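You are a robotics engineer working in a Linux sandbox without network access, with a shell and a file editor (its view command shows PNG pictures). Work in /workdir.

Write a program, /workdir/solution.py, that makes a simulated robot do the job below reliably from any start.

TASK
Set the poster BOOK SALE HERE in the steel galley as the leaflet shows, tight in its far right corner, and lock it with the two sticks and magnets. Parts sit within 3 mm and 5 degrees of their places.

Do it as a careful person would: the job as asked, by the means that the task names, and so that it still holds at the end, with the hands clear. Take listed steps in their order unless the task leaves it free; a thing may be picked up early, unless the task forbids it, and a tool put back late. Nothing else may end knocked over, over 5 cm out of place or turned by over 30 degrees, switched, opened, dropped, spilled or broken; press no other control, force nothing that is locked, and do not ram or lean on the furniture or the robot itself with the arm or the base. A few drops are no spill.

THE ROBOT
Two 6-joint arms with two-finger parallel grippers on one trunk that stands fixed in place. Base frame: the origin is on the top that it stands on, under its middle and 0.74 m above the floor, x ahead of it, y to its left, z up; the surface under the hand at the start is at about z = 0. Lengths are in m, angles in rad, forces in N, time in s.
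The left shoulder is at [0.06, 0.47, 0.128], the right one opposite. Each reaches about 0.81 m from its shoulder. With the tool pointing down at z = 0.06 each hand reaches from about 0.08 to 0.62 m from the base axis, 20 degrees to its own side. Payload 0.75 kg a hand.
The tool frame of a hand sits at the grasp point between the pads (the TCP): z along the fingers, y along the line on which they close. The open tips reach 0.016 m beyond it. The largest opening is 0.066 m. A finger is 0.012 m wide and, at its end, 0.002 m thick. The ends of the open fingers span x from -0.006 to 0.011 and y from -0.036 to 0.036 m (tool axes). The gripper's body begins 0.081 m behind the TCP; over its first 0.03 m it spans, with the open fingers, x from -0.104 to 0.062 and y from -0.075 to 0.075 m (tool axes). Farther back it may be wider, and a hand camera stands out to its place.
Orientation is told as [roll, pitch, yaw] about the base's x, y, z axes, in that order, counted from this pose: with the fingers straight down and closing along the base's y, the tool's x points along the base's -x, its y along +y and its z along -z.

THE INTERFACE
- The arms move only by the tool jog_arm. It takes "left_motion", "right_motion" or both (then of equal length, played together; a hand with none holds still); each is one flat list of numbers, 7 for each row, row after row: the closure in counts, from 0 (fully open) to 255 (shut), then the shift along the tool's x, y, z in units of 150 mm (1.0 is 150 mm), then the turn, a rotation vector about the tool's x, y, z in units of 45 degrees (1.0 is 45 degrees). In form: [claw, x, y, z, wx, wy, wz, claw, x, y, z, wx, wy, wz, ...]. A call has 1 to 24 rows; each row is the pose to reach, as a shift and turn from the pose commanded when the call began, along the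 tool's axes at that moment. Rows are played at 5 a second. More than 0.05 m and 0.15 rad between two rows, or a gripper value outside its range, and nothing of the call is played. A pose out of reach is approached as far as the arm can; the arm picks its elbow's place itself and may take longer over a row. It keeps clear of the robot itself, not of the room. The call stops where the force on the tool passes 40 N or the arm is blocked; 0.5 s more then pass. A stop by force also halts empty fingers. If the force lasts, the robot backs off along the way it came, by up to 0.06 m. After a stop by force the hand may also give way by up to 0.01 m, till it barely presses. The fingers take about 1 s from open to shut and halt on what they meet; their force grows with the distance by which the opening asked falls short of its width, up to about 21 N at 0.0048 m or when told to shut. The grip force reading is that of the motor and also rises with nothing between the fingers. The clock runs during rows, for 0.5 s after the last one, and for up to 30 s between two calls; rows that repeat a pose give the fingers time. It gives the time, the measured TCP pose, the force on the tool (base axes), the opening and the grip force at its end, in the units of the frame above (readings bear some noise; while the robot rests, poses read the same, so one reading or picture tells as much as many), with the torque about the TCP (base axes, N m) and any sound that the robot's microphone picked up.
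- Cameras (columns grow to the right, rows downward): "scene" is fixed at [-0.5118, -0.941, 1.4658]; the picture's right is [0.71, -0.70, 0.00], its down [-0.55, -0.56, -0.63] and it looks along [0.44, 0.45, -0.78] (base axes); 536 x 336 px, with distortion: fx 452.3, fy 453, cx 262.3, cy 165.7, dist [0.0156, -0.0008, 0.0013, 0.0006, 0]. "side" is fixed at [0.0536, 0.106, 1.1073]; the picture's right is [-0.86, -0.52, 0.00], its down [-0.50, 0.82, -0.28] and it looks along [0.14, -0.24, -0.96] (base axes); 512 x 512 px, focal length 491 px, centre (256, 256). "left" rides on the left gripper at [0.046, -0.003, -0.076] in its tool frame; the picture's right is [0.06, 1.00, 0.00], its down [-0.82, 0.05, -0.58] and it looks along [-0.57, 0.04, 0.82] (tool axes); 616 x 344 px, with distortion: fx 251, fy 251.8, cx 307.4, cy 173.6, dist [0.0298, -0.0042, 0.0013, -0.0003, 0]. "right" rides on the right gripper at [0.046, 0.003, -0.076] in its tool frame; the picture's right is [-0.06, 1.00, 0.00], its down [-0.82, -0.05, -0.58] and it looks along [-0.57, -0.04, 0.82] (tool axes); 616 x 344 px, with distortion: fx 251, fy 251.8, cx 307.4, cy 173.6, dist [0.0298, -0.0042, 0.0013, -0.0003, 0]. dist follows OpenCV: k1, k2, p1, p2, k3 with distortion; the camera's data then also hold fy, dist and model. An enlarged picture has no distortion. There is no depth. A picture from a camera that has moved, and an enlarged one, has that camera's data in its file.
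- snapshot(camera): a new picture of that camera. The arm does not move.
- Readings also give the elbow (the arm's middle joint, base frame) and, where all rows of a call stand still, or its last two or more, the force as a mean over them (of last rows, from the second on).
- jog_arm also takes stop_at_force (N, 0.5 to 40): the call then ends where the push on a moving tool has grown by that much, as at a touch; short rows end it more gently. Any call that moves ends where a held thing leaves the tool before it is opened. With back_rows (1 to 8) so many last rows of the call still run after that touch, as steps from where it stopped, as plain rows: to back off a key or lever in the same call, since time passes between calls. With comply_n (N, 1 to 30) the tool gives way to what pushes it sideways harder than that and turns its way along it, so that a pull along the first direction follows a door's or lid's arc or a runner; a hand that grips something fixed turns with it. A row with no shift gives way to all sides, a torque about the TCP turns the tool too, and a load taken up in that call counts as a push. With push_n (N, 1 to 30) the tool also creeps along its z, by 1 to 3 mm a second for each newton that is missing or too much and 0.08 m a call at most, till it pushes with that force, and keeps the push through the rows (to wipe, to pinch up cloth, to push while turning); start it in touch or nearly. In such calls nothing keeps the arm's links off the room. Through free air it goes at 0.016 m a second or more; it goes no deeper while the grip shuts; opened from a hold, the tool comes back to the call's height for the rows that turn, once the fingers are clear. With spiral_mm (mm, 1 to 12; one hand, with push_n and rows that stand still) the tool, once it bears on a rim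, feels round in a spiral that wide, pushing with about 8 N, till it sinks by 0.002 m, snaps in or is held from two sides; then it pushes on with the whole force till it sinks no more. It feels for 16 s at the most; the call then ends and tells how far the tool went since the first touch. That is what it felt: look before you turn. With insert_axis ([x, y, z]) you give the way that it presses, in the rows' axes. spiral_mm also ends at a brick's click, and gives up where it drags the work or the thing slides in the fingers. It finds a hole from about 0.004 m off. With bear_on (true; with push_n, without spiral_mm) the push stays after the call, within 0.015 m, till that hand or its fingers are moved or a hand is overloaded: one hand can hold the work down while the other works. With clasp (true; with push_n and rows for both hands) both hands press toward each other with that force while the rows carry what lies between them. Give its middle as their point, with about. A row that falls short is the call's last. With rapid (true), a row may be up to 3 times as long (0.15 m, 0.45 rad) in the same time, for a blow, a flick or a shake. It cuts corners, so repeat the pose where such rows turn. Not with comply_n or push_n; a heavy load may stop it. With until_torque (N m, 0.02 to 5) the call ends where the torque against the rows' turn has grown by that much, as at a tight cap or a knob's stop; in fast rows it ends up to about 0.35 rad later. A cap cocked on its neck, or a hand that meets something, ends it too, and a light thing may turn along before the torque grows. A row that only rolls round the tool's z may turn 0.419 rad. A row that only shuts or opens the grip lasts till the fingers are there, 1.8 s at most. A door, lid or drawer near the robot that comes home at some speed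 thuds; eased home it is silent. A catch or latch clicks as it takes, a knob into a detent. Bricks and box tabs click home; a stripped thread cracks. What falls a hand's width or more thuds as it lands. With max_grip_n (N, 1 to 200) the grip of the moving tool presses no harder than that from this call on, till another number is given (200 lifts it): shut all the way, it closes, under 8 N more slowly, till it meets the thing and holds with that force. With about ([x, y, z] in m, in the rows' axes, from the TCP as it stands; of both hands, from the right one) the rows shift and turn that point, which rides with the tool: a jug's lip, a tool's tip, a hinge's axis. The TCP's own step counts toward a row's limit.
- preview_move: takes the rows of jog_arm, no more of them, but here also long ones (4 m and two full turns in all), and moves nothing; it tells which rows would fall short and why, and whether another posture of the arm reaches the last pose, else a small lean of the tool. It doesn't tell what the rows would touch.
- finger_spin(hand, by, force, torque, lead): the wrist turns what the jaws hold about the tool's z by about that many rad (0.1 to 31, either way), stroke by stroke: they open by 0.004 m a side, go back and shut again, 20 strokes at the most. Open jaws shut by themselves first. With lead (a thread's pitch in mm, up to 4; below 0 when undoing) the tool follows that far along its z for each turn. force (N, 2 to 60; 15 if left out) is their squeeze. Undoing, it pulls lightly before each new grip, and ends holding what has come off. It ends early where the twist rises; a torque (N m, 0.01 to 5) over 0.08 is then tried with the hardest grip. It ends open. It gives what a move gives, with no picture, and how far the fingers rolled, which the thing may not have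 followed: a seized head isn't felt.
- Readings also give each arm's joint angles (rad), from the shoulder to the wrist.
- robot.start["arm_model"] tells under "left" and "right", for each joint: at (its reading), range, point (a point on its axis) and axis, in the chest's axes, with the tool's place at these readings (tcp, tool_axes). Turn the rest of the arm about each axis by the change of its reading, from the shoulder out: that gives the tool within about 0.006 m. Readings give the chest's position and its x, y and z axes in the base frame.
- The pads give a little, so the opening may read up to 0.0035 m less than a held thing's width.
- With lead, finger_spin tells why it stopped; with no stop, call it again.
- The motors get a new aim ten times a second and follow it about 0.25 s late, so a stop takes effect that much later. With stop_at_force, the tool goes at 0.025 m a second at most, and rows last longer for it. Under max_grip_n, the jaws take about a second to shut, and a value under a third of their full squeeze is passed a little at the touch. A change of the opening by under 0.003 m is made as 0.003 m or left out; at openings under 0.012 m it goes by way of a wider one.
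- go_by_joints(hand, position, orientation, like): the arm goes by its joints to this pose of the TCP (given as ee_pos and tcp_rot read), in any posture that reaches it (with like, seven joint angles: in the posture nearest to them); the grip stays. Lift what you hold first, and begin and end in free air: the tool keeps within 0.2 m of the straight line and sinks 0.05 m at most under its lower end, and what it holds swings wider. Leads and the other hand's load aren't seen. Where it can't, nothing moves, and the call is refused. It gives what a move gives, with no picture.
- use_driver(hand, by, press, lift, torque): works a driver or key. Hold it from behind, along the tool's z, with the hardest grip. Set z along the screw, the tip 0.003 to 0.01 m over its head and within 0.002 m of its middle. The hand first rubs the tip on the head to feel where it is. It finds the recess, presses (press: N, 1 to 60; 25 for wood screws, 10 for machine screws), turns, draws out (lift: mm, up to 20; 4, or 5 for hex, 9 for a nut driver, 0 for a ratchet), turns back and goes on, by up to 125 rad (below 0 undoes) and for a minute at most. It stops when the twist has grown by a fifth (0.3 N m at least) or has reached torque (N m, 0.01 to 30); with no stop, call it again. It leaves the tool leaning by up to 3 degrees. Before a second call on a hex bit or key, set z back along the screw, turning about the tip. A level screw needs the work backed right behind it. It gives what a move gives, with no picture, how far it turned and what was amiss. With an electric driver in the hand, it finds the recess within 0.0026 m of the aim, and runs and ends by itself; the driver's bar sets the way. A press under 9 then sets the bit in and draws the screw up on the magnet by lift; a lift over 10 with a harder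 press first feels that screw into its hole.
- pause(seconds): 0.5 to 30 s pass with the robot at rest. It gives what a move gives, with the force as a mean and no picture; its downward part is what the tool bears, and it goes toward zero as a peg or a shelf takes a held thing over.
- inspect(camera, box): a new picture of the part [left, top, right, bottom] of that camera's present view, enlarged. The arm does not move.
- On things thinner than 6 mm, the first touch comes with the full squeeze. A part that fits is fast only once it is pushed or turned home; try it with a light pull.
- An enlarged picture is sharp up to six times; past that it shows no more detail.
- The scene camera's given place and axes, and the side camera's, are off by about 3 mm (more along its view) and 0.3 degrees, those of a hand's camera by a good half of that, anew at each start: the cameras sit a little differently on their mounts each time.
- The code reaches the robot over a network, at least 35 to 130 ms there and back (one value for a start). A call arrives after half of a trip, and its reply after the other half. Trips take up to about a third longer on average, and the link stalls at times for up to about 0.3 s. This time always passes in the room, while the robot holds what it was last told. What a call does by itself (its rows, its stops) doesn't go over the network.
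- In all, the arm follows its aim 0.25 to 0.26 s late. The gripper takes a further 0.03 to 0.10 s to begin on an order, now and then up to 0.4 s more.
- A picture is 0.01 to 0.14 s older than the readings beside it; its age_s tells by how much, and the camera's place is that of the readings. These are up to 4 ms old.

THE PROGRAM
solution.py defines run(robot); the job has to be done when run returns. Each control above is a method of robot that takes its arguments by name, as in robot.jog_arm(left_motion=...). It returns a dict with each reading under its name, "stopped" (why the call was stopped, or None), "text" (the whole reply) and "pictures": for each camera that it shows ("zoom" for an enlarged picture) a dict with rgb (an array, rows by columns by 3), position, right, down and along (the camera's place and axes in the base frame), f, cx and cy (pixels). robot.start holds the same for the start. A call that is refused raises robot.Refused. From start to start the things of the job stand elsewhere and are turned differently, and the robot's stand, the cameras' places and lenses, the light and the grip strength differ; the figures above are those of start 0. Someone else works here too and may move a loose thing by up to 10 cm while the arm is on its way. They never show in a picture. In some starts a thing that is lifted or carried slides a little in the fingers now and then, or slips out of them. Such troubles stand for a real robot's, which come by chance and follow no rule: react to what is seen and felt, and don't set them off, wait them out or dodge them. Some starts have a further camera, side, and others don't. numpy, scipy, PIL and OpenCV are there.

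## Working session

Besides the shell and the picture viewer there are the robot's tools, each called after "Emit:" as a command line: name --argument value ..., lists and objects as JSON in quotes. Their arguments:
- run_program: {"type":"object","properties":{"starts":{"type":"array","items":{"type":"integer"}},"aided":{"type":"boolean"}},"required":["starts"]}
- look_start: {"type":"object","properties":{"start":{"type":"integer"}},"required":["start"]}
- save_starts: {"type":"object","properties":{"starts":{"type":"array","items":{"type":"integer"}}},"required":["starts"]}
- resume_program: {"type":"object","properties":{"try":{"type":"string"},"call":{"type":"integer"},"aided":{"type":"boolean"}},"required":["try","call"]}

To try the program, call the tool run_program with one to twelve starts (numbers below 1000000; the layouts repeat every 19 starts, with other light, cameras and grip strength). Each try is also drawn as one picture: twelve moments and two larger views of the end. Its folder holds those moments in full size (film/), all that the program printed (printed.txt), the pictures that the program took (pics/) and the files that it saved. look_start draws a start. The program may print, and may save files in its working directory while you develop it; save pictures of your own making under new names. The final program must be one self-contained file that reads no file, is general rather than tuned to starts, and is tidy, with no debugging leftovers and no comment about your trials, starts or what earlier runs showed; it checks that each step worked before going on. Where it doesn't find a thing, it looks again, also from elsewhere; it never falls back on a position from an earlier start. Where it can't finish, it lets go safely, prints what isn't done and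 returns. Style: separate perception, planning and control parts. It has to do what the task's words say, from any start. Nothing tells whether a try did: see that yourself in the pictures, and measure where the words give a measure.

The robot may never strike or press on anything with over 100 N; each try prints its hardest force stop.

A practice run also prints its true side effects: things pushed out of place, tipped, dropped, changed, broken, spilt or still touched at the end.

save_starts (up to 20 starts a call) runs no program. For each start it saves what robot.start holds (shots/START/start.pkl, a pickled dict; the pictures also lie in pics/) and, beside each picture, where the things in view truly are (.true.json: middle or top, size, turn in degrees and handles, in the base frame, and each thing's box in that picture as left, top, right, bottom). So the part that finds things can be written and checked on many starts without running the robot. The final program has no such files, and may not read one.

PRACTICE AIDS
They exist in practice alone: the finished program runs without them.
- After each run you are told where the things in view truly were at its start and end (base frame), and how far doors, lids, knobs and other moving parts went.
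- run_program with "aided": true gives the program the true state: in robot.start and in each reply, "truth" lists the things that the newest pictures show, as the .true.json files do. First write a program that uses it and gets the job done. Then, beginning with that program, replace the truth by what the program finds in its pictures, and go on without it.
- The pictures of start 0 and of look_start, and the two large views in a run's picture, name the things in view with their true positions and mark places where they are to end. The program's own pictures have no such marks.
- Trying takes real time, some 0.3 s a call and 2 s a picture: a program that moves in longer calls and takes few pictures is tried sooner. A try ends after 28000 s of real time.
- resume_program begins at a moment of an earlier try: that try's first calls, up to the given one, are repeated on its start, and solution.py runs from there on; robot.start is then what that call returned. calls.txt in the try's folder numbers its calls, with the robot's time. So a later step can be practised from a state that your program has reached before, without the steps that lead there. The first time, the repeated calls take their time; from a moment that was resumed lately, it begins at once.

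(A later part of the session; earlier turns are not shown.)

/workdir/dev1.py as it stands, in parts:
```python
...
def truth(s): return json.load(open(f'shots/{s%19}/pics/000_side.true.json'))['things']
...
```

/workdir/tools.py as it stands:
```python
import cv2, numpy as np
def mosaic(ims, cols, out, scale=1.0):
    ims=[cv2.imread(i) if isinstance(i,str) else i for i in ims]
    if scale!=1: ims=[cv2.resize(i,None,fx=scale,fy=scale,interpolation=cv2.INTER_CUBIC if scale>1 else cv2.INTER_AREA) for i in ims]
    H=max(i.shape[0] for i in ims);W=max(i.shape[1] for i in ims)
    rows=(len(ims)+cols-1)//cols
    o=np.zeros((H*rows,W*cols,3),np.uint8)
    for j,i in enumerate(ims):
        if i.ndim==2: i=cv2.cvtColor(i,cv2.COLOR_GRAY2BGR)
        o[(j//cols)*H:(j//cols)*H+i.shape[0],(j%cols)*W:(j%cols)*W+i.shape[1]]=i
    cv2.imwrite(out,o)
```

```bash
cd /workdir; cat > vis.py <<'EOF'
import cv2, numpy as np
from scipy.spatial.transform import Rotation
MM=1e-3
def expm(w): return cv2.Rodrigues(np.asarray(w,float))[0]
def logm(R): return Rotation.from_matrix(R).as_rotvec()
def rz(a): return expm([0,0,a])
def unit(v): return v/np.maximum(np.linalg.norm(v,axis=-1,keepdims=True),1e-12)
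def frame(R=np.eye(3),p=(0,0,0)):
    T=np.eye(4);T[:3,:3]=R;T[:3,3]=p;return T
def inv(T): return frame(T[:3,:3].T,-T[:3,:3].T@T[:3,3])
def apply(T,X): return np.asarray(X)@T[:3,:3].T+T[:3,3]
def moved(T,d): return frame(expm(d[3:])@T[:3,:3],T[:3,3]+d[:3])
def offset(A,B): return np.r_[A[:3,3]-B[:3,3],logm(A[:3,:3]@B[:3,:3].T)]
def ortho(R):
    u,_,v=np.linalg.svd(R);return u@v
TABLE,MAT,WOOD,INK,STEEL,BLUE,YELLOW,RED,BROWN=range(9)
CHROMA=np.array([[.394,.342,.264],[.28,.383,.337],[.435,.35,.215],[.333,.333,.334],[.318,.331,.351],[.2,.311,.489],[.468,.396,.136],[.66,.17,.17],[.51,.29,.2]])
class Shape:
    def __init__(s,boxes,material,outline=(),relief=None,step=3*MM,skip=None):
        s.boxes=np.array(boxes,float)*MM; s.material=material
        rows=[]
        for lo,hi in s.boxes:
            for a in range(3):
                b,c=(a+1)%3,(a+2)%3
                n=max(2,int((hi[a]-lo[a])/step)); n=min(n,12+n//3)
                for sb in(-1,1):
                    for sc in(-1,1):
                        for t in (np.arange(n)+.8)/(n+.6):
                            p=np.zeros(3);p[a]=lo[a]+t*(hi[a]-lo[a]);p[b]=hi[b] if sb>0 else lo[b];p[c]=hi[c] if sc>0 else lo[c]
                            e=np.eye(3)
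                            if skip is None or not skip(p/MM,a): rows.append([p,e[a],sb*e[b],sc*e[c]])
        s.n_box=len(rows)
        for ring in outline:
            P=np.array(ring,float).reshape(-1,2)*MM; P=np.vstack([P,P[:1]]); L=np.r_[0,np.cumsum(np.linalg.norm(np.diff(P,axis=0),axis=1))]
            for t in np.arange(1*MM,L[-1],2*MM):
                at=lambda t:np.array([np.interp(t%L[-1],L,P[:,0]),np.interp(t%L[-1],L,P[:,1]),0])
                d=at(t+MM)-at(t-MM)
                if np.linalg.norm(d)<1.93*MM: continue
                d=unit(d); out=np.array([d[1],-d[0],0])
                for z,up in zip(relief,(-1,1)): rows.append([at(t)+[0,0,z*MM],d,np.array([0,0,up]),out])
        s.edges=np.array(rows); s.ink=np.arange(len(rows))>=s.n_box
class Body:
    def __init__(s,name,shape,T,cov=None): s.name=name;s.shape=shape;s.T=T;s.cov=cov
class View:
    def __init__(s,pic,T=None):
        s.raw=pic['rgb']; s.rgb=cv2.GaussianBlur(pic['rgb'].astype(np.float32),(0,0),0.7)
        s.T=frame(ortho(np.array([pic['right'],pic['down'],pic['along']]).T),pic['position']) if T is None else T
        s.f=np.array([pic['f'],pic.get('fy',pic['f'])]); s.c=np.array([pic['cx'],pic['cy']])-0.5
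        s.dist=np.array(pic.get('dist',np.zeros(5)),float); s.h,s.w=s.rgb.shape[:2]
        s.free=np.ones((s.h,s.w),np.uint8)
    def project(s,X):
        C=(np.asarray(X)-s.T[:3,3])@s.T[:3,:3]; z=np.maximum(C[...,2],1e-3)
        x,y=np.clip(C[...,0]/z,-2,2),np.clip(C[...,1]/z,-2,2)
        k1,k2,p1,p2,_=s.dist;r2=x*x+y*y;k=1+r2*(k1+r2*k2)
        return np.stack([x*k+2*p1*x*y+p2*(r2+2*x*x),y*k+p1*(r2+2*y*y)+2*p2*x*y],-1)*s.f+s.c
    def rays(s,uv):
        K=np.array([[s.f[0],0,s.c[0]],[0,s.f[1],s.c[1]],[0,0,1]])
        xy=cv2.undistortPoints(np.asarray(uv,float).reshape(-1,1,2),K,s.dist).reshape(-1,2)
        return np.c_[xy,np.ones(len(xy))]@s.T[:3,:3].T
    def ground(s,uv,z):
        d=s.rays(uv); return s.T[:3,3]+d*((z-s.T[2,3])/np.minimum(d[:,2:],-1e-3))
    def sample(s,uv,im=None):
        uv=uv.astype(np.float32); return cv2.remap(s.rgb if im is None else im,uv[...,0],uv[...,1],cv2.INTER_LINEAR)
    def sees(s,uv,margin=3):
        ok=(uv>=margin).all(-1)&(uv<[s.w-1-margin,s.h-1-margin]).all(-1)
        ij=np.where(ok[...,None],uv+.5,0).astype(int)
        return ok&(s.free[ij[...,1],ij[...,0]]>0)
def cast(eye,X,bodies):
    """first box on the rays eye->X: ray parameter (1 at X), material, z of the face's normal"""
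    D=(X-eye).astype(np.float32); t=np.full(len(X),np.inf,np.float32); mat=np.full(len(X),TABLE); up=np.ones(len(X))
    for b in bodies:
        R=b.T[:3,:3]; o=(eye-b.T[:3,3])@R; d=(D@R.astype(np.float32)).T; d=1/np.where(np.abs(d)<1e-9,1e-9,d)
        for lo,hi in b.shape.boxes:
            t0,t1=(lo-o)[:,None]*d,(hi-o)[:,None]*d
            near=np.minimum(t0,t1); tn=near.max(0); hit=np.flatnonzero((tn<np.maximum(t0,t1).min(0))&(tn<t)&(tn>0))
            if len(hit):
                a=near[:,hit].argmax(0); t[hit]=tn[hit]; mat[hit]=b.shape.material; up[hit]=-np.sign(d[a,hit])*R[2,a]
    return t,mat,up
class Edges: pass
def find_edges(view,bodies,others,reach):
    eye=view.T[:3,3]; parts=[]
    for i,b in enumerate(bodies):
        E=b.shape.edges@b.T[:3,:3].T; E[:,0]+=b.T[:3,3]; look=unit(eye-E[:,0])
        f1,f2=(E[:,2]*look).sum(1),(E[:,3]*look).sum(1)
        ok=np.where(b.shape.ink,(f1>0)!=(f2>0),np.maximum(f1,f2)>0.03)&view.sees(view.project(E[:,0]))
        k=np.flatnonzero(ok); parts.append((np.full(len(k),i),b.shape.edges[k,0],E[k],b.shape.ink[k],np.full(len(k),b.shape.material)))
    who,local,E,ink,own=[np.concatenate(a) for a in zip(*parts)]
    e=Edges(); e.who=np.zeros(0,int)
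    if len(who)==0: return e
    X=E[:,0]; side=unit(np.cross(X-eye,E[:,1]))
    look=unit(eye-X); f1,f2=(E[:,2]*look).sum(1),(E[:,3]*look).sum(1); rim=(f1>0)!=(f2>0)
    side*=np.where((side*(E[:,2]+E[:,3])).sum(1)<0,-1,1)[:,None]
    px=np.linalg.norm(X-eye,axis=1)/view.f[0]; eps=np.clip(px,0.3*MM,1.0*MM)[:,None]
    n=len(X); t,mat,up=cast(eye,np.vstack([X-eps*side,X+eps*side]),list(bodies)+list(others))
    depth=(t.reshape(2,n)-1)*np.linalg.norm(X-eye,axis=1); mat=mat.reshape(2,n); up=up.reshape(2,n)
    ok=(depth.min(0)>-3*eps[:,0]-MM)
    mat[0,ink]=INK; mat[1,ink&(mat[1]==WOOD)]=WOOD
    ok&=(mat[0]==own)|ink
    same=mat[0]==mat[1]
    ok&=~(same&(np.abs(up[0]-up[1])<0.5)&(np.abs(depth[0]-depth[1])<5*MM)&(rim|(up[0]>0.5)))
    ok&=~(ink&(mat[1]!=WOOD))
    uv=view.project(X); tang=unit(view.project(X+1e-4*E[:,1])-uv); nrm=np.c_[-tang[:,1],tang[:,0]]
    nrm*=np.sign((nrm*(view.project(X+1e-4*side)-uv)).sum(1))[:,None]
    k=np.flatnonzero(ok)
    if len(k)==0: return e
    uv,tang,nrm,mat,up,same=uv[k],tang[k],nrm[k],mat[:,k],up[:,k],same[k]
    L=int(reach)+3; ts=np.arange(-L,L+1)
    line=uv[:,None]+ts[None,:,None]*nrm[:,None]
    P=(view.sample(line)+view.sample(line+1.3*tang[:,None])+view.sample(line-1.3*tang[:,None]))/3+4
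    good=view.sees(line,1); good=good[:,:-4]&good[:,4:]
    lum=P.sum(2); C=P/lum[...,None]
    G=(P[:,3:-1]-P[:,1:-3]); S=np.linalg.norm(G,axis=2)
    want=CHROMA[mat[1]]-CHROMA[mat[0]]; size=np.linalg.norm(want,axis=1)
    dC=C[:,4:]-C[:,:-4]; dL=(lum[:,4:]-lum[:,:-4])/(lum[:,4:]+lum[:,:-4])
    along=(dC*unit(want)[:,None]).sum(2)
    gate_c=np.clip(along/(0.35*size[:,None]+0.004),0,1)*(along>0.6*np.linalg.norm(dC,axis=2))
    pol=np.where(np.abs(up[0]-up[1])>0.5,np.sign(up[1]-up[0]),np.where(up[0]>0.5,-1,0))[:,None]
    alike=(np.isin(mat[0],(WOOD,TABLE))&np.isin(mat[1],(WOOD,TABLE))); plain=same|alike
    pol=np.where((alike&~same)[:,None],0,pol)
    off=np.maximum(np.linalg.norm(C[:,4:]-CHROMA[mat[1]][:,None],axis=2),np.linalg.norm(C[:,:-4]-CHROMA[mat[0]][:,None],axis=2))
    tol=0.05+0.35*np.linalg.norm(CHROMA[mat[0]]-1/3,axis=1)[:,None]
    gate_l=np.clip(np.where(pol==0,np.abs(dL),pol*dL)/0.06,0,1)*np.clip(2-1.3*off/tol,0,1)
    gate=np.where(plain[:,None],gate_l,gate_c)*good
    mid=S[:,1:-1]; peak=(mid>=S[:,:-2])&(mid>S[:,2:])
    W=np.where(peak,gate[:,1:-1]*mid/(mid+10),0)
    sub=0.5*(S[:,:-2]-S[:,2:])/np.minimum(S[:,:-2]-2*mid+S[:,2:],-1e-6)
    top=np.argsort(-W,axis=1)[:,:4]
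    e.w=np.take_along_axis(W,top,1); e.d=np.take_along_axis(ts[3:-3]+np.clip(sub,-1,1),top,1)
    e.who,e.local,e.uv,e.nrm,e.ink,e.plain=who[k],local[k],uv,nrm,ink[k],plain
    return e
def fit(view,bodies,others=(),cam_cov=None,reaches=(6,3),noise=1.0):
    """Moves the bodies with a covariance, and the camera if it has one, onto the picture's edges."""
    free=[i for i,b in enumerate(bodies) if b.cov is not None]
    start=[view.T]+[bodies[i].T for i in free]
    covs=[np.eye(6)*1e-14 if cam_cov is None else cam_cov]+[bodies[i].cov for i in free]
    m=6*len(covs); prior=np.zeros((m,m))
    for j,c in enumerate(covs): prior[6*j:6*j+6,6*j:6*j+6]=np.linalg.inv(c)
    H=prior; res=Edges(); res.score=np.zeros(len(bodies)); res.count=np.zeros(len(bodies)); res.edges=None
    for reach in reaches:
        e=find_edges(view,bodies,others,reach)
        if len(e.who)==0: break
        Ts=np.array([b.T for b in bodies])[e.who]; X=np.einsum('nij,nj->ni',Ts[:,:3,:3],e.local)+Ts[:,:3,3]
        g=np.stack([((view.project(X+1e-5*a)-e.uv)*e.nrm).sum(1)/1e-5 for a in np.eye(3)],1)
        J=np.zeros((len(X),m)); J[:,:6]=-np.c_[g,np.cross(X-view.T[:3,3],g)]
        for j,i in enumerate(free,1):
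            k=e.who==i; J[k,6*j:6*j+6]=np.c_[g[k],np.cross(X[k]-bodies[i].T[:3,3],g[k])]
        now=np.concatenate([offset(a,b) for a,b in zip([view.T]+[bodies[i].T for i in free],start)])
        x=np.zeros(m); trust=np.where(e.plain,0.5,1.0)
        for sg in np.geomspace(max(reach/2,0.8),max(reach/8,0.6),6):
            r=e.d-(J@x)[:,None]; p=e.w*np.exp(-0.5*(r/sg)**2); tot=p.sum(1)
            w=trust*tot/(tot+0.1)/(noise**2+0.25*sg**2); d=(p*e.d).sum(1)/np.maximum(tot,1e-9)
            H=prior+(J.T*w)@J; x=np.linalg.solve(H,J.T@(w*d)-prior@now)
        view.T=moved(view.T,x[:6])
        for j,i in enumerate(free,1): bodies[i].T=moved(bodies[i].T,x[6*j:6*j+6])
        r=e.d-(J@x)[:,None]; p=np.minimum(e.w*2,1)*np.exp(-0.5*(r/1.0)**2); e.hit=p.max(1); e.res=r[np.arange(len(r)),p.argmax(1)]
        res.count=np.bincount(e.who,trust,len(bodies)); res.score=np.bincount(e.who,trust*e.hit,len(bodies))/np.maximum(res.count,1e-9); res.edges=e
    C=np.linalg.inv(H); res.cam_cov=C[:6,:6]; res.cov={i:C[6*j:6*j+6,6*j:6*j+6] for j,i in enumerate(free,1)}
    return res
def sig(xy,z,tilt,yaw): return np.diag(np.r_[np.array([xy,xy,z])*MM,np.radians([tilt,tilt,yaw])]**2)
def draw(view,bodies,others=(),scale=2):
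    im=cv2.resize(np.ascontiguousarray(view.raw[:,:,::-1]),None,fx=scale,fy=scale,interpolation=cv2.INTER_CUBIC)
    im[cv2.resize(view.free,None,fx=scale,fy=scale,interpolation=cv2.INTER_NEAREST)==0,0]=90
    e=find_edges(view,bodies,others,2)
    if len(e.who):
        hit=(np.minimum(e.w*2,1)*np.exp(-0.5*e.d**2)).max(1)
        for u,h in zip(e.uv,hit): cv2.circle(im,tuple(((u+.5)*scale*8-4).astype(int)),7,(0,255,0) if h>.5 else (0,0,255),-1,cv2.LINE_AA,3)
    return im
EOF
cat > dev4.py <<'EOF'
from vis import *
from dev1 import truth
from tools import *
import pickle
out=[];pat={}
for H in (20,20.5,21):
  BOX=Shape([[(-15,-21,-11.5),(15,21,-11.5+H)]],WOOD,step=2*MM); sc=[]
  MATS=Shape([[(-150,-430,0),(150,430,9)]],MAT)
  for s in (9,10,14):
    Z=pickle.load(open(f'runs/006_start{s}/zoom.pkl','rb'))
    for t in truth(s):
        if 'block' not in t['name'] or t['tilt'] or t['centre'][2]<0.02: continue
        for c,p in Z:
            v=View(p)
            if p['f']<1000 or not v.sees(v.project(t['centre']),70): continue
            b=Body('b',BOX,frame(rz(np.radians(t['yaw'])),t['centre']),sig(5,0.05,0.05,2))
            r=fit(v,[b],[Body('m',MATS,frame(p=(0.36,-0.04,0)))],reaches=(25,12,6,3))
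            sc.append((c=='side',r.score[0]))
            if H==20 and len(out)<12 and np.random.rand()<.3:
                u=v.project(b.T[:3,3]).astype(int)*2; out.append(draw(v,[b],[Body('m',MATS,frame(p=(0.36,-0.04,0)))])[max(0,u[1]-150):u[1]+150,max(0,u[0]-150):u[0]+150])
  sc=np.array(sc);print(H,sc[sc[:,0]==0,1].mean(),sc[sc[:,0]==1,1].mean())
mosaic(out,6,'tmp/a.png')
EOF
time python3 dev4.py
```

```text
20 0.7749266389929096 0.9215035895226477
20.5 0.7467355987241321 0.9118782850084163
21 0.6906929699081206 0.8978314425050643
real	0m5.157s
user	0m4.791s
sys	0m0.346s
```

View /workdir/tmp/a.png

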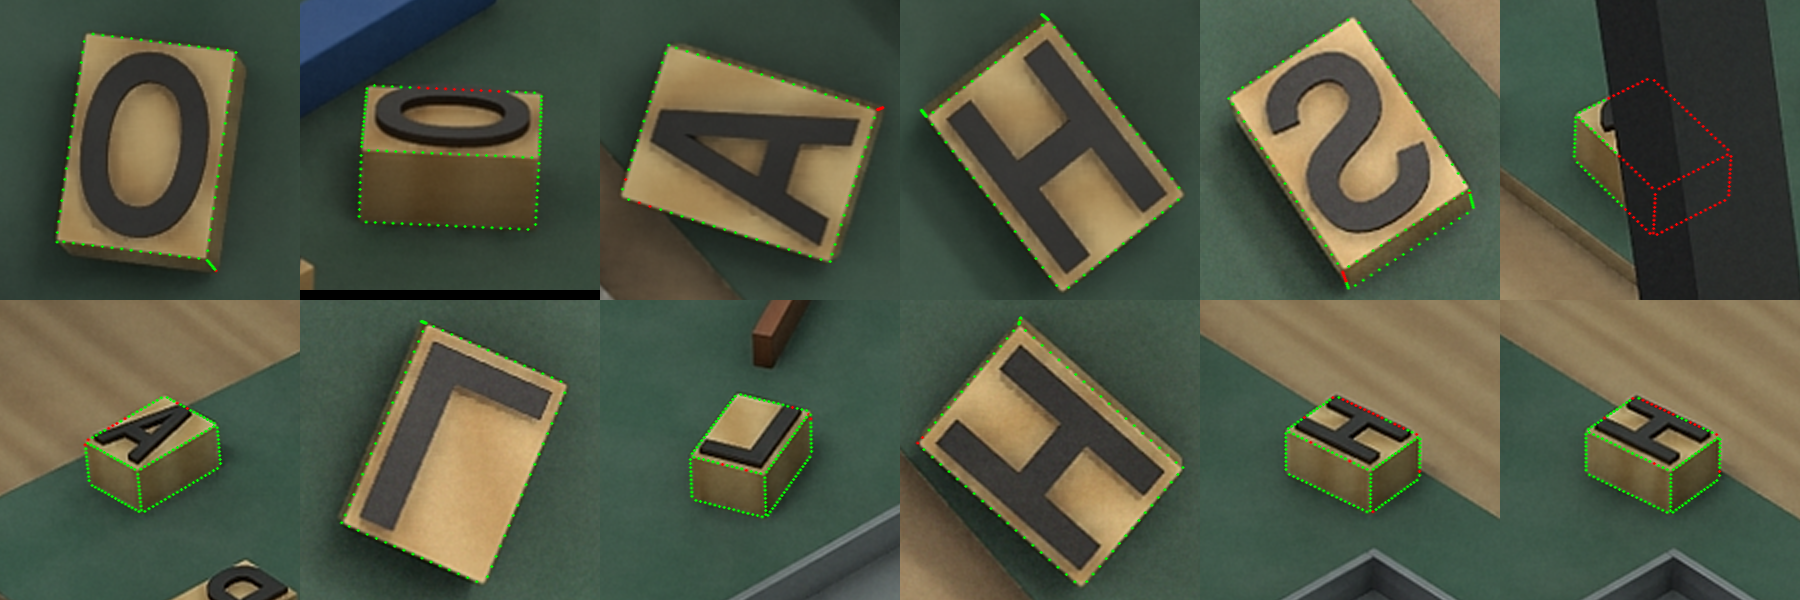

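```bash
cd /workdir; sed -i 's/ok=(depth.min(0)>-3\*eps\[:,0\]-MM)/ok=(depth.max(0)>-2*eps[:,0]-MM)/' vis.py; cat > dev4.py <<'EOF'
from vis import *
from dev1 import truth
from tools import *
import pickle
BOX=Shape([[(-15,-21,-11.5),(15,21,8.5)]],WOOD,step=2*MM)
MATS=Body('m',Shape([[(-150,-430,0),(150,430,9)]],MAT),frame(p=(0.36,-0.04,0)))
RES=10
u,w=np.meshgrid((np.arange(30*RES)+.5)/RES-15,(np.arange(42*RES)+.5)/RES-21)
def rect(v,T,z):
    P=v.sample(v.project(apply(T,np.stack([u,w,0*u+z],-1)*MM)),v.raw.astype(np.float32)); return P[...,0]-0.6*P[...,2]
def mask(v,T):
    m=np.maximum(rect(v,T,8.5),rect(v,T,11.5)); lo,hi=np.percentile(m,[10,75]); 
    thr=lo+0.42*(hi-lo); return np.clip(0.5+(thr-m)/(hi-lo),0,1)
pat={}
def grab(name,Z,c0,yaw,z):
    for c,p in Z:
        v=View(p)
        if p['f']<1000 or c!='side' or not v.sees(v.project(c0),70): continue
        b=Body('b',BOX,frame(rz(yaw),[c0[0],c0[1],z]),sig(5,0.05,0.05,3))
        r=fit(v,[b],[MATS] if z>0.02 else [],reaches=(25,12,6,3))
        if r.score[0]>0.7: pat.setdefault(name,[]).append(mask(v,b.T))
for s in (9,10,14):
    Z=pickle.load(open(f'runs/006_start{s}/zoom.pkl','rb'))
    for t in truth(s):
        if 'block' not in t['name'] or t['tilt']: continue
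        grab(t['name'][7].upper(),Z,t['centre'],np.radians(t['yaw']),t['centre'][2])
pickle.dump(pat,open('tmp/pat.pkl','wb'))
print({k:len(v) for k,v in pat.items()})
# ortho maps for F and P
ims=[]
for s in (9,10,14):
    Z=pickle.load(open(f'runs/006_start{s}/zoom.pkl','rb'))
    Y,X=np.meshgrid(0.45-np.arange(900)*MM,0.5-np.arange(350)*MM); o=np.zeros((350,900,3),np.uint8)
    for c,p in Z:
        if p['f']<1000 or c!='side': continue
        v=View(p); uv=v.project(np.stack([X,Y,0*X+.03],-1)); k=v.sees(uv); o[k]=v.sample(uv)[k][:,::-1]
    ims.append(o)
mosaic(ims,1,'tmp/a.png')
EOF
time python3 dev4.py
```

```text
{'O': 4, 'K': 4, 'S': 5, 'H': 3, 'E': 4, 'A': 3, 'L': 3, 'R': 1}/workdir/vis.py:100: RuntimeWarning: invalid value encountered in subtract
  ok&=~(same&(np.abs(up[0]-up[1])<0.5)&(np.abs(depth[0]-depth[1])<5*MM)&(rim|(up[0]>0.5)))

real	0m4.493s
user	0m4.317s
sys	0m0.463s
```

View /workdir/tmp/a.png

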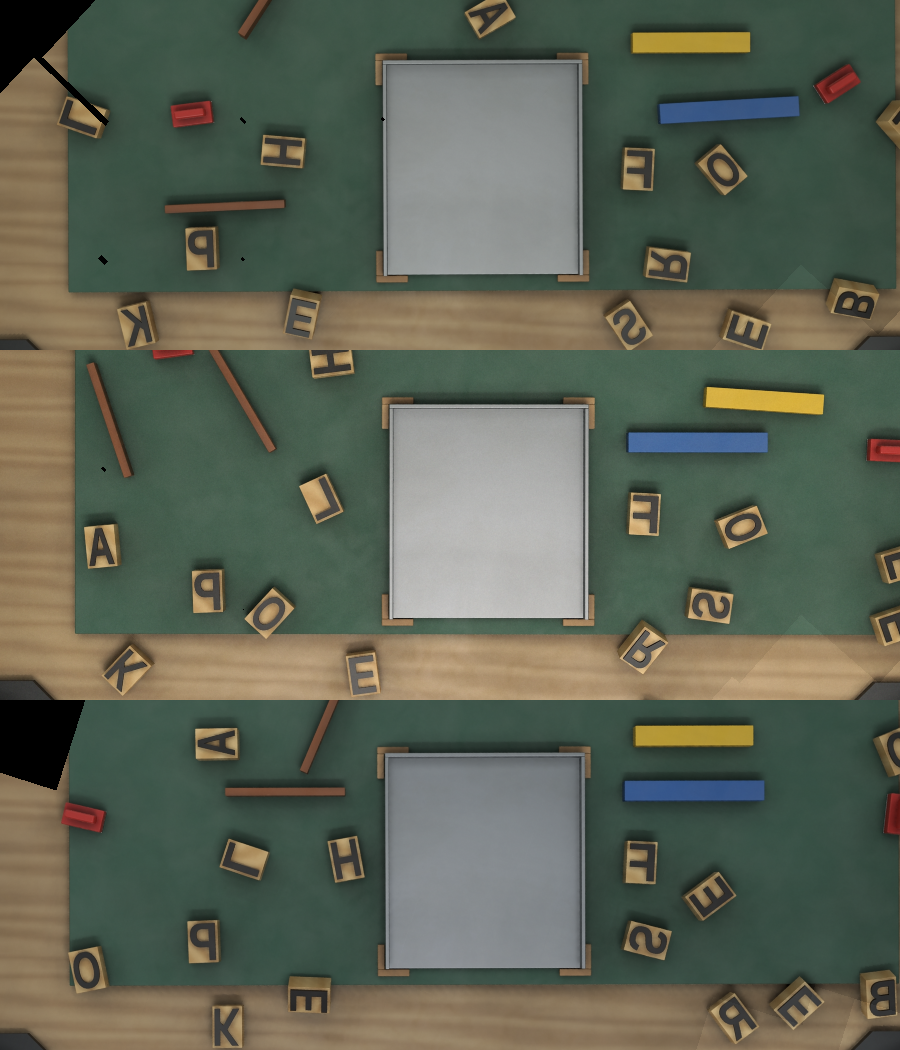

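```bash
cd /workdir; sed -i 's/t=np.full(len(X),np.inf,np.float32)/t=np.full(len(X),9.,np.float32)/' vis.py; python3 - <<'EOF'
src=open('dev4.py').read().split("for s in (9,10,14):")[0]
exec(src)
def grab(name,Z,c0,yaw,z):
    for c,p in Z:
        v=View(p)
        if p['f']<1400 or c!='side' or not v.sees(v.project(c0),p['f']/60): continue
        b=Body('b',BOX,frame(rz(yaw),[c0[0],c0[1],z]),sig(5,0.05,0.05,3))
        r=fit(v,[b],[MATS] if z>0.02 else [],reaches=(25,12,6,3) if p['f']>3000 else (10,6,3))
        if r.score[0]>0.65: pat.setdefault(name,[]).append(mask(v,b.T))
for s in (9,10,14,0,1,2,3,4,5):
    Z=pickle.load(open(f'runs/006_start{s}/zoom.pkl','rb')) if s>8 else pickle.load(open(f'runs/005_start{s}/log.pkl','rb'))[2]
    for t in truth(s):
        if 'block' not in t['name'] or t['tilt'] or (s<8 and t['name'][7] not in 'br'): continue
        grab(t['name'][7].upper(),Z,t['centre'],np.radians(t['yaw']),t['centre'][2])
    if s>8:
        grab('F',Z,[0.335,-0.19,0.021],-np.pi/2,0.021); grab('P',Z,[0.255,0.246,0.021],-np.pi/2,0.021)
print({k:len(v) for k,v in pat.items()})
ims=[];G={}
for k in 'ABEFHKLOPRS':
    m=np.median(pat[k],0)
    if k=='O': m=(m+m[::-1,::-1])/2
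    m=cv2.GaussianBlur(m,(0,0),1); m[:12]=0;m[-12:]=0;m[:,:12]=0;m[:,-12:]=0
    cs,hier=cv2.findContours((m>0.5).astype(np.uint8),cv2.RETR_CCOMP,cv2.CHAIN_APPROX_NONE)
    im=cv2.cvtColor((m*200).astype(np.uint8),cv2.COLOR_GRAY2BGR); rings=[]
    for c,h in zip(cs,hier[0]):
        if cv2.contourArea(c)<1000: continue
        a=cv2.approxPolyDP(c,2.0 if k in 'BOPRS' else 5,True)[:,0]
        if (cv2.contourArea(a.astype(np.float32),True)>0)!=(h[3]<0): a=a[::-1]
        cv2.polylines(im,[a],True,(0,0,255),1); rings.append(((a+.5)/RES-[15,21]).round(2).tolist())
    G[k]=rings; ims.append(im[::-1]); print(k,[len(r) for r in rings],np.vstack(rings).min(0),np.vstack(rings).max(0))
    if k in 'AEFHKL': print(rings)
pickle.dump(G,open('tmp/G.pkl','wb'))
mosaic(ims,6,'tmp/a.png')
EOF
```

```text
{'O': 4, 'K': 4, 'S': 5, 'A': 4, 'H': 3, 'E': 7, 'F': 3, 'P': 3, 'B': 2, 'L': 4, 'R': 5}
A [9, 6] [-11.95 -18.35] [12.25 18.35]
[[[-7.35, -18.35], [-4.95, -9.55], [0.25, -9.05], [4.85, -9.45], [7.25, -18.35], [12.25, -18.25], [2.75, 18.35], [-3.25, 17.95], [-11.95, -18.35]], [[-1.85, -2.75], [-3.05, -0.75], [-0.65, 8.45], [0.35, 8.95], [2.95, -1.35], [1.45, -2.85]]]
B [24, 13, 14] [-12.35 -18.45] [12.45 18.45]
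E [16] [-12.05 -18.35] [12.45 18.25]
[[[12.45, -18.15], [12.05, 18.25], [-11.45, 18.15], [-11.05, 12.75], [5.55, 12.15], [6.05, 5.35], [5.05, 3.35], [-9.95, 2.95], [-10.15, -1.35], [-9.55, -2.55], [5.15, -2.85], [6.05, -4.45], [6.15, -10.55], [5.05, -12.45], [-12.05, -12.85], [-12.05, -18.35]]]
F [11] [-12.15 -18.35] [12.25 18.25]
[[[12.25, 18.15], [-12.15, 18.25], [-12.15, 12.85], [4.95, 12.35], [5.55, 8.15], [4.85, 1.85], [-11.55, 0.85], [-11.65, -4.65], [4.85, -5.25], [5.55, -18.15], [12.05, -18.35]]]
H [15] [-12.25 -18.35] [12.35 18.25]
[[[12.35, 18.15], [6.65, 18.15], [5.95, 4.15], [-2.75, 3.65], [-6.25, 4.35], [-6.45, 18.05], [-12.05, 18.25], [-12.25, -18.05], [-6.55, -18.15], [-6.45, -6.35], [-5.75, -2.95], [3.45, -2.45], [6.25, -2.95], [6.65, -18.15], [12.05, -18.35]]]
K [15] [-11.75 -18.35] [12.55 18.35]
[[[-5.45, -18.05], [3.55, -2.85], [5.25, -3.25], [7.05, -5.35], [7.15, -18.05], [12.55, -18.05], [12.05, 18.35], [6.95, 18.15], [6.85, 5.15], [6.25, 3.85], [4.65, 5.05], [-5.15, 18.25], [-11.05, 18.15], [-0.55, 2.65], [-11.75, -18.35]]]
L [7] [-12.25 -18.25] [12.35 18.45]
[[[12.35, -18.15], [12.25, 18.45], [5.55, 18.05], [5.25, -10.65], [3.65, -12.25], [-12.05, -12.65], [-12.25, -18.25]]]
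O [30, 20] [-12.35 -18.45] [12.35 18.45]
P [21, 14] [-12.35 -18.55] [12.45 18.45]
R [25, 15] [-11.85 -18.35] [12.25 18.35]
S [60] [-12.25 -18.45] [12.15 18.45]
```

View /workdir/tmp/a.png

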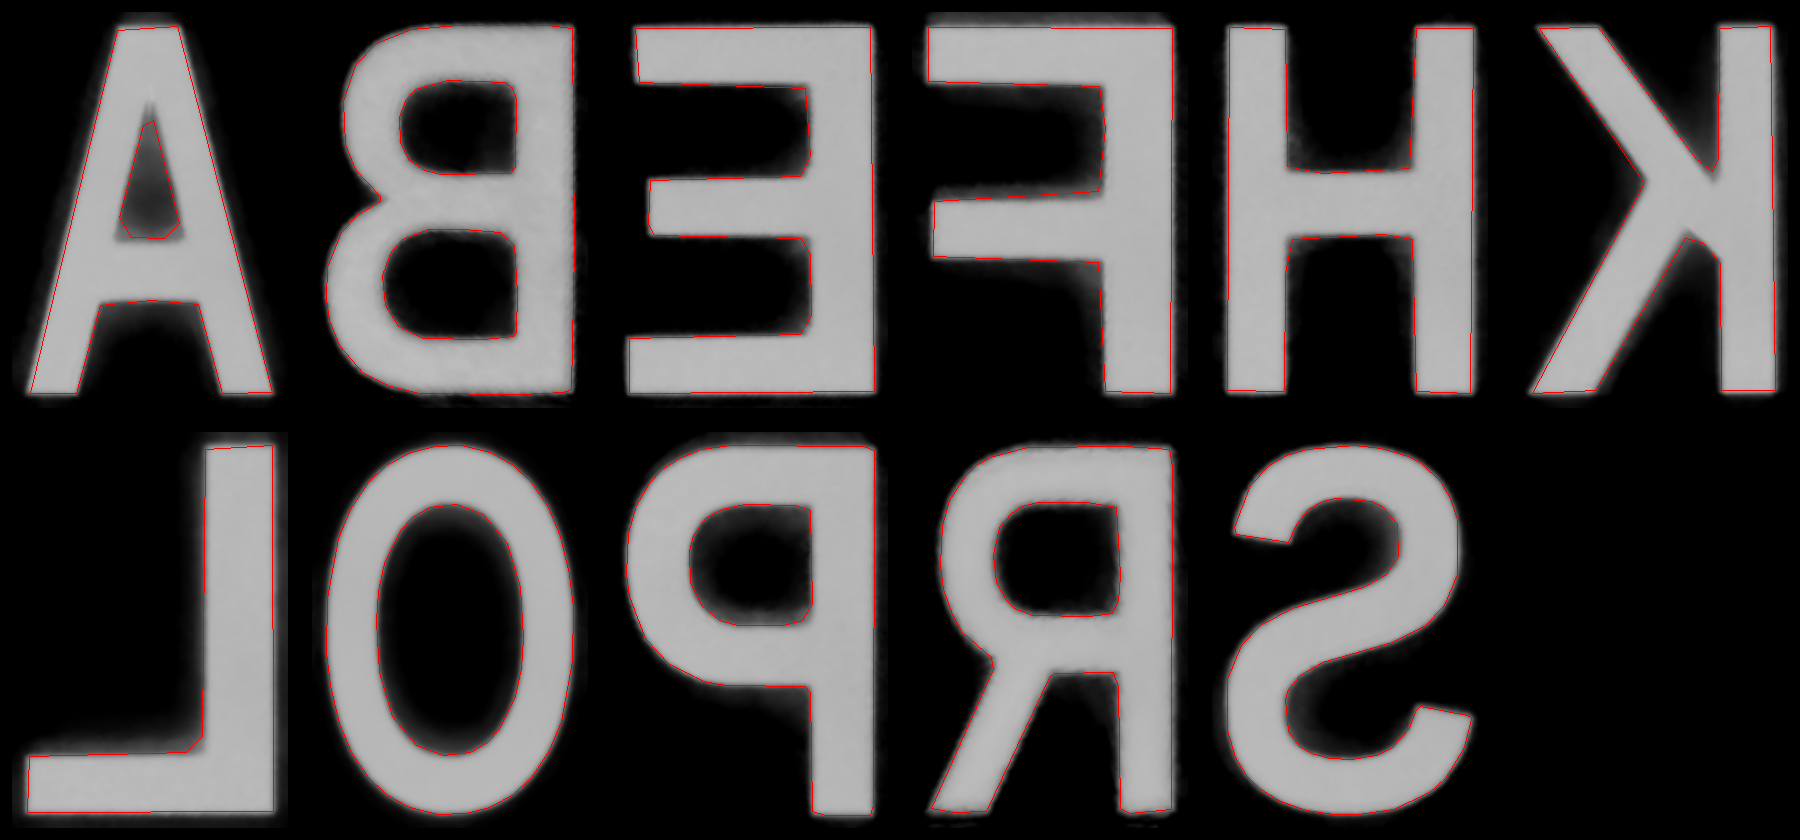

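```bash
cd /workdir; python3 - <<'EOF'
import pickle,numpy as np,cv2
G=pickle.load(open('tmp/G.pkl','rb'))
H={'A':[[(-7.4,-18.4),(-5.0,-9.2),(4.9,-9.2),(7.3,-18.4),(12.4,-18.4),(2.9,18.4),(-3.1,18.4),(-12.4,-18.4)],[(-3.5,-3.0),(-0.1,11.0),(3.4,-3.0)]],
'E':[[(12.4,-18.4),(12.4,18.4),(-11.4,18.4),(-11.4,12.6),(6.1,12.6),(6.1,3.1),(-10.1,3.1),(-10.1,-2.6),(6.1,-2.6),(6.1,-12.6),(-12.3,-12.6),(-12.3,-18.4)]],
'F':[[(12.3,18.4),(-12.3,18.4),(-12.3,12.6),(5.4,12.6),(5.4,1.2),(-11.7,1.2),(-11.7,-4.7),(5.4,-4.7),(5.4,-18.4),(12.3,-18.4)]],
'H':[[(12.4,18.4),(6.4,18.4),(6.4,3.8),(-6.4,3.8),(-6.4,18.4),(-12.4,18.4),(-12.4,-18.4),(-6.4,-18.4),(-6.4,-2.6),(6.4,-2.6),(6.4,-18.4),(12.4,-18.4)]],
'K':[[(-5.8,-18.4),(3.6,-2.0),(7.0,-5.2),(7.0,-18.4),(12.4,-18.4),(12.4,18.4),(7.0,18.4),(7.0,2.0),(-5.1,18.4),(-11.4,18.4),(-0.4,2.8),(-12.2,-18.4)]],
'L':[[(12.4,-18.4),(12.4,18.4),(5.5,18.4),(5.5,-12.5),(-12.3,-12.5),(-12.3,-18.4)]]}
for k in 'BOPRS':
    H[k]=[cv2.approxPolyDP(np.array(r,np.float32)[:,None],0.22,True)[:,0].round(1).tolist() for r in G[k]]
s='GLYPHS = {\n'
for k in sorted(H):
    s+=f'    "{k}": ('+', '.join('"'+' '.join(f'{x:.1f},{y:.1f}' for x,y in r)+'"' for r in H[k])+',),\n'
s+='}\n'
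open('glyphs.py','w').write(s); print(len(s))
EOF
cat > shapes.py <<'EOF'
from vis import *
from glyphs import GLYPHS
def rings(k): return [np.array([p.split(',') for p in r.split()],float) for r in GLYPHS[k]]
BLOCKS={k:Shape([[(-15,-21,-11.5),(15,21,8.5)]],WOOD,rings(k),(8.5,11.5)) for k in GLYPHS}
def bar(l,w,h,m): return Shape([[(-l/2,-w/2,-h/2),(l/2,w/2,h/2)]],m)
STRIP,SIDE,FOOT=bar(120,8,16,BROWN),bar(140,20,16,BLUE),bar(118,20,16,YELLOW)
def galley(W=190,D=212,t=4,h=16,f=2):
    def skip(p,a):
        if p[2]<-0.1: return True
        if p[2]<0.1: return a!=2 and not(-D-.1<=p[0]<0.1 and -.1<p[1]<W+.1)
        return False
    return Shape([[(0,-t,0),(t,W+t,h)],[(-D,-t,0),(0,0,h)],[(-D,W,0),(0,W+t,h)],[(-D,-t,-f),(t,W+t,0)]],STEEL,skip=skip)
def magnet(L=40,W=20,h=12,l=30,w=8,H=26):
    return Shape([[(-L/2,-W/2,0),(L/2,W/2,h)],[(-l/2,-w/2,h),(l/2,w/2,H)]],RED,step=2*MM)
def mat(L=830,W=300): return Shape([[(-W/2,-L/2,-1),(W/2,L/2,0)]],MAT,skip=lambda p,a:p[2]<-.1)
EOF
cat > dev5.py <<'EOF'
from shapes import *
from tools import *
import pickle
V=[]
for s in (9,10,14):
    for c,p in pickle.load(open(f'runs/006_start{s}/zoom.pkl','rb')):
        if p['f']>1000: V.append((s,c,p))
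def trial(mk,par,init,groups,show=False):
    tot=[];ims=[];poses=[]
    sh=mk(**par)
    for s,c,p in groups:
        v=View(p); m=Body('m',mat(900,400),frame(p=(0.36,-0.04,0.009)))
        b=Body('g',sh,init[(s,c,p['cx'],p['cy'])].copy(),sig(3,0.05,0.05,0.3 if mk is galley else 3))
        r=fit(v,[b],[m],reaches=(20,12,6,3) if show else (4,3)); tot.append(r.score[0])
        if show: ims.append(draw(v,[b],[m],1)); init[(s,c,p['cx'],p['cy'])]=b.T
    if show: return ims,tot
    return np.mean(tot)
def search(mk,par,init,groups,steps):
    best=trial(mk,par,init,groups)
    for st in steps:
        for k in par:
            for sg in (1,-1):
                while True:
                    q=dict(par);q[k]+=sg*st; sc=trial(mk,q,init,groups)
                    if sc<=best: break
                    best=sc;par=q
        trial(mk,par,init,groups,True);print(par,best)
    return par
import sys
if sys.argv[1]=='g':
    V=[]
    for s in range(6):
        fx=pickle.load(open(f'runs/005_start{s}/log.pkl','rb'))[2]
        V+=[(s,)+fx[i] for i in (2,6) if not (i==2 and s in(1,5))]
    y0={0:-0.175,1:-0.125,2:-0.025,3:-0.125,4:-0.125,5:-0.025}
    init={(s,c,p['cx'],p['cy']):frame(p=(0.437,y0[s],0.011)) for s,c,p in V}
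    par=dict(W=190,D=212,t=4,h=16); trial(galley,par,init,V,True)
    par=search(galley,par,init,V,(1,0.5)); ims,t=trial(galley,par,init,V,True); print(np.round(t,2)); mosaic(ims[:8],4,'tmp/a.png')
    for k,T in init.items(): print(k[:2],T[:3,3].round(4),np.degrees(logm(T[:3,:3])).round(1))
else:
    P={9:[(0.386,0.258,-87),(0.417,-0.387,-58)],10:[(0.40,-0.438,90)],14:[(0.383,0.367,77)]}
    G=[];init={}
    for s,c,p in V:
        for x,y,a in P[s]:
            v=View(p)
            if v.sees(v.project([x,y,0.02]),60): G.append((s,c,p)); init[(s,c,p['cx'],p['cy'])]=frame(rz(np.radians(a)),(x,y,0.009))
    par=dict(L=40,W=22,h=12,l=30,w=8,H=26); trial(magnet,par,init,G,True)
    par=search(magnet,par,init,G,(1,1,0.5)); ims,t=trial(magnet,par,init,G,True); print(np.round(t,2))
    o=[]
    for (s,c,p),im in zip(G,ims):
        u=View(p).project(init[(s,c,p['cx'],p['cy'])][:3,3]+[0,0,0.012]).astype(int); o.append(cv2.resize(im[max(0,u[1]-75):u[1]+75,max(0,u[0]-75):u[0]+75],None,fx=2,fy=2))
    mosaic(o[:18],6,'tmp/b.png')
EOF
(python3 dev5.py g & python3 dev5.py m > tmp/m.txt; wait; cat tmp/m.txt)
```

```text
3043
{'W': 192, 'D': 212, 't': 4, 'h': 16} 0.7224044824508951
{'W': 192.5, 'D': 212, 't': 3.5, 'h': 16} 0.7345846328051596
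[0.81 0.7  0.78 0.77 0.7  0.79 0.77 0.58 0.74 0.73]
(0, 'scene') [ 0.4444 -0.1918  0.011 ] [-0.   0.1 -0.5]
(0, 'side') [ 0.4394 -0.1827  0.011 ] [-0.   0.  -0.1]
(1, 'side') [ 0.4375 -0.1295  0.011 ] [ 0.1  0.  -0.2]
(2, 'scene') [ 0.4432 -0.034   0.011 ] [-0.1 -0.   0.3]
(2, 'side') [ 0.4421 -0.0298  0.0111] [ 0.2 -0.1  0. ]
(3, 'scene') [ 0.4393 -0.1339  0.011 ] [-0.1  0.   0.2]
(3, 'side') [ 0.4404 -0.1311  0.011 ] [ 0.1 -0.  -0. ]
(4, 'scene') [ 0.4362 -0.1492  0.011 ] [-0.1  0.2  0.2]
(4, 'side') [ 0.4425 -0.1312  0.011 ] [0.1 0.  0. ]
(5, 'side') [ 0.4426 -0.0356  0.011 ] [-0.1  0.1 -0.3]
{'L': 39, 'W': 22, 'h': 11, 'l': 28, 'w': 7, 'H': 27} 0.7785380652779584
{'L': 40, 'W': 22, 'h': 11, 'l': 29, 'w': 7, 'H': 27} 0.8003056822214346
{'L': 39.5, 'W': 22, 'h': 11, 'l': 29, 'w': 7, 'H': 26.5} 0.8138263109980456
[0.72 0.76 0.73 0.83 0.84 0.84 0.82 0.87 0.88 0.88 0.81 0.8  0.8 ]
```

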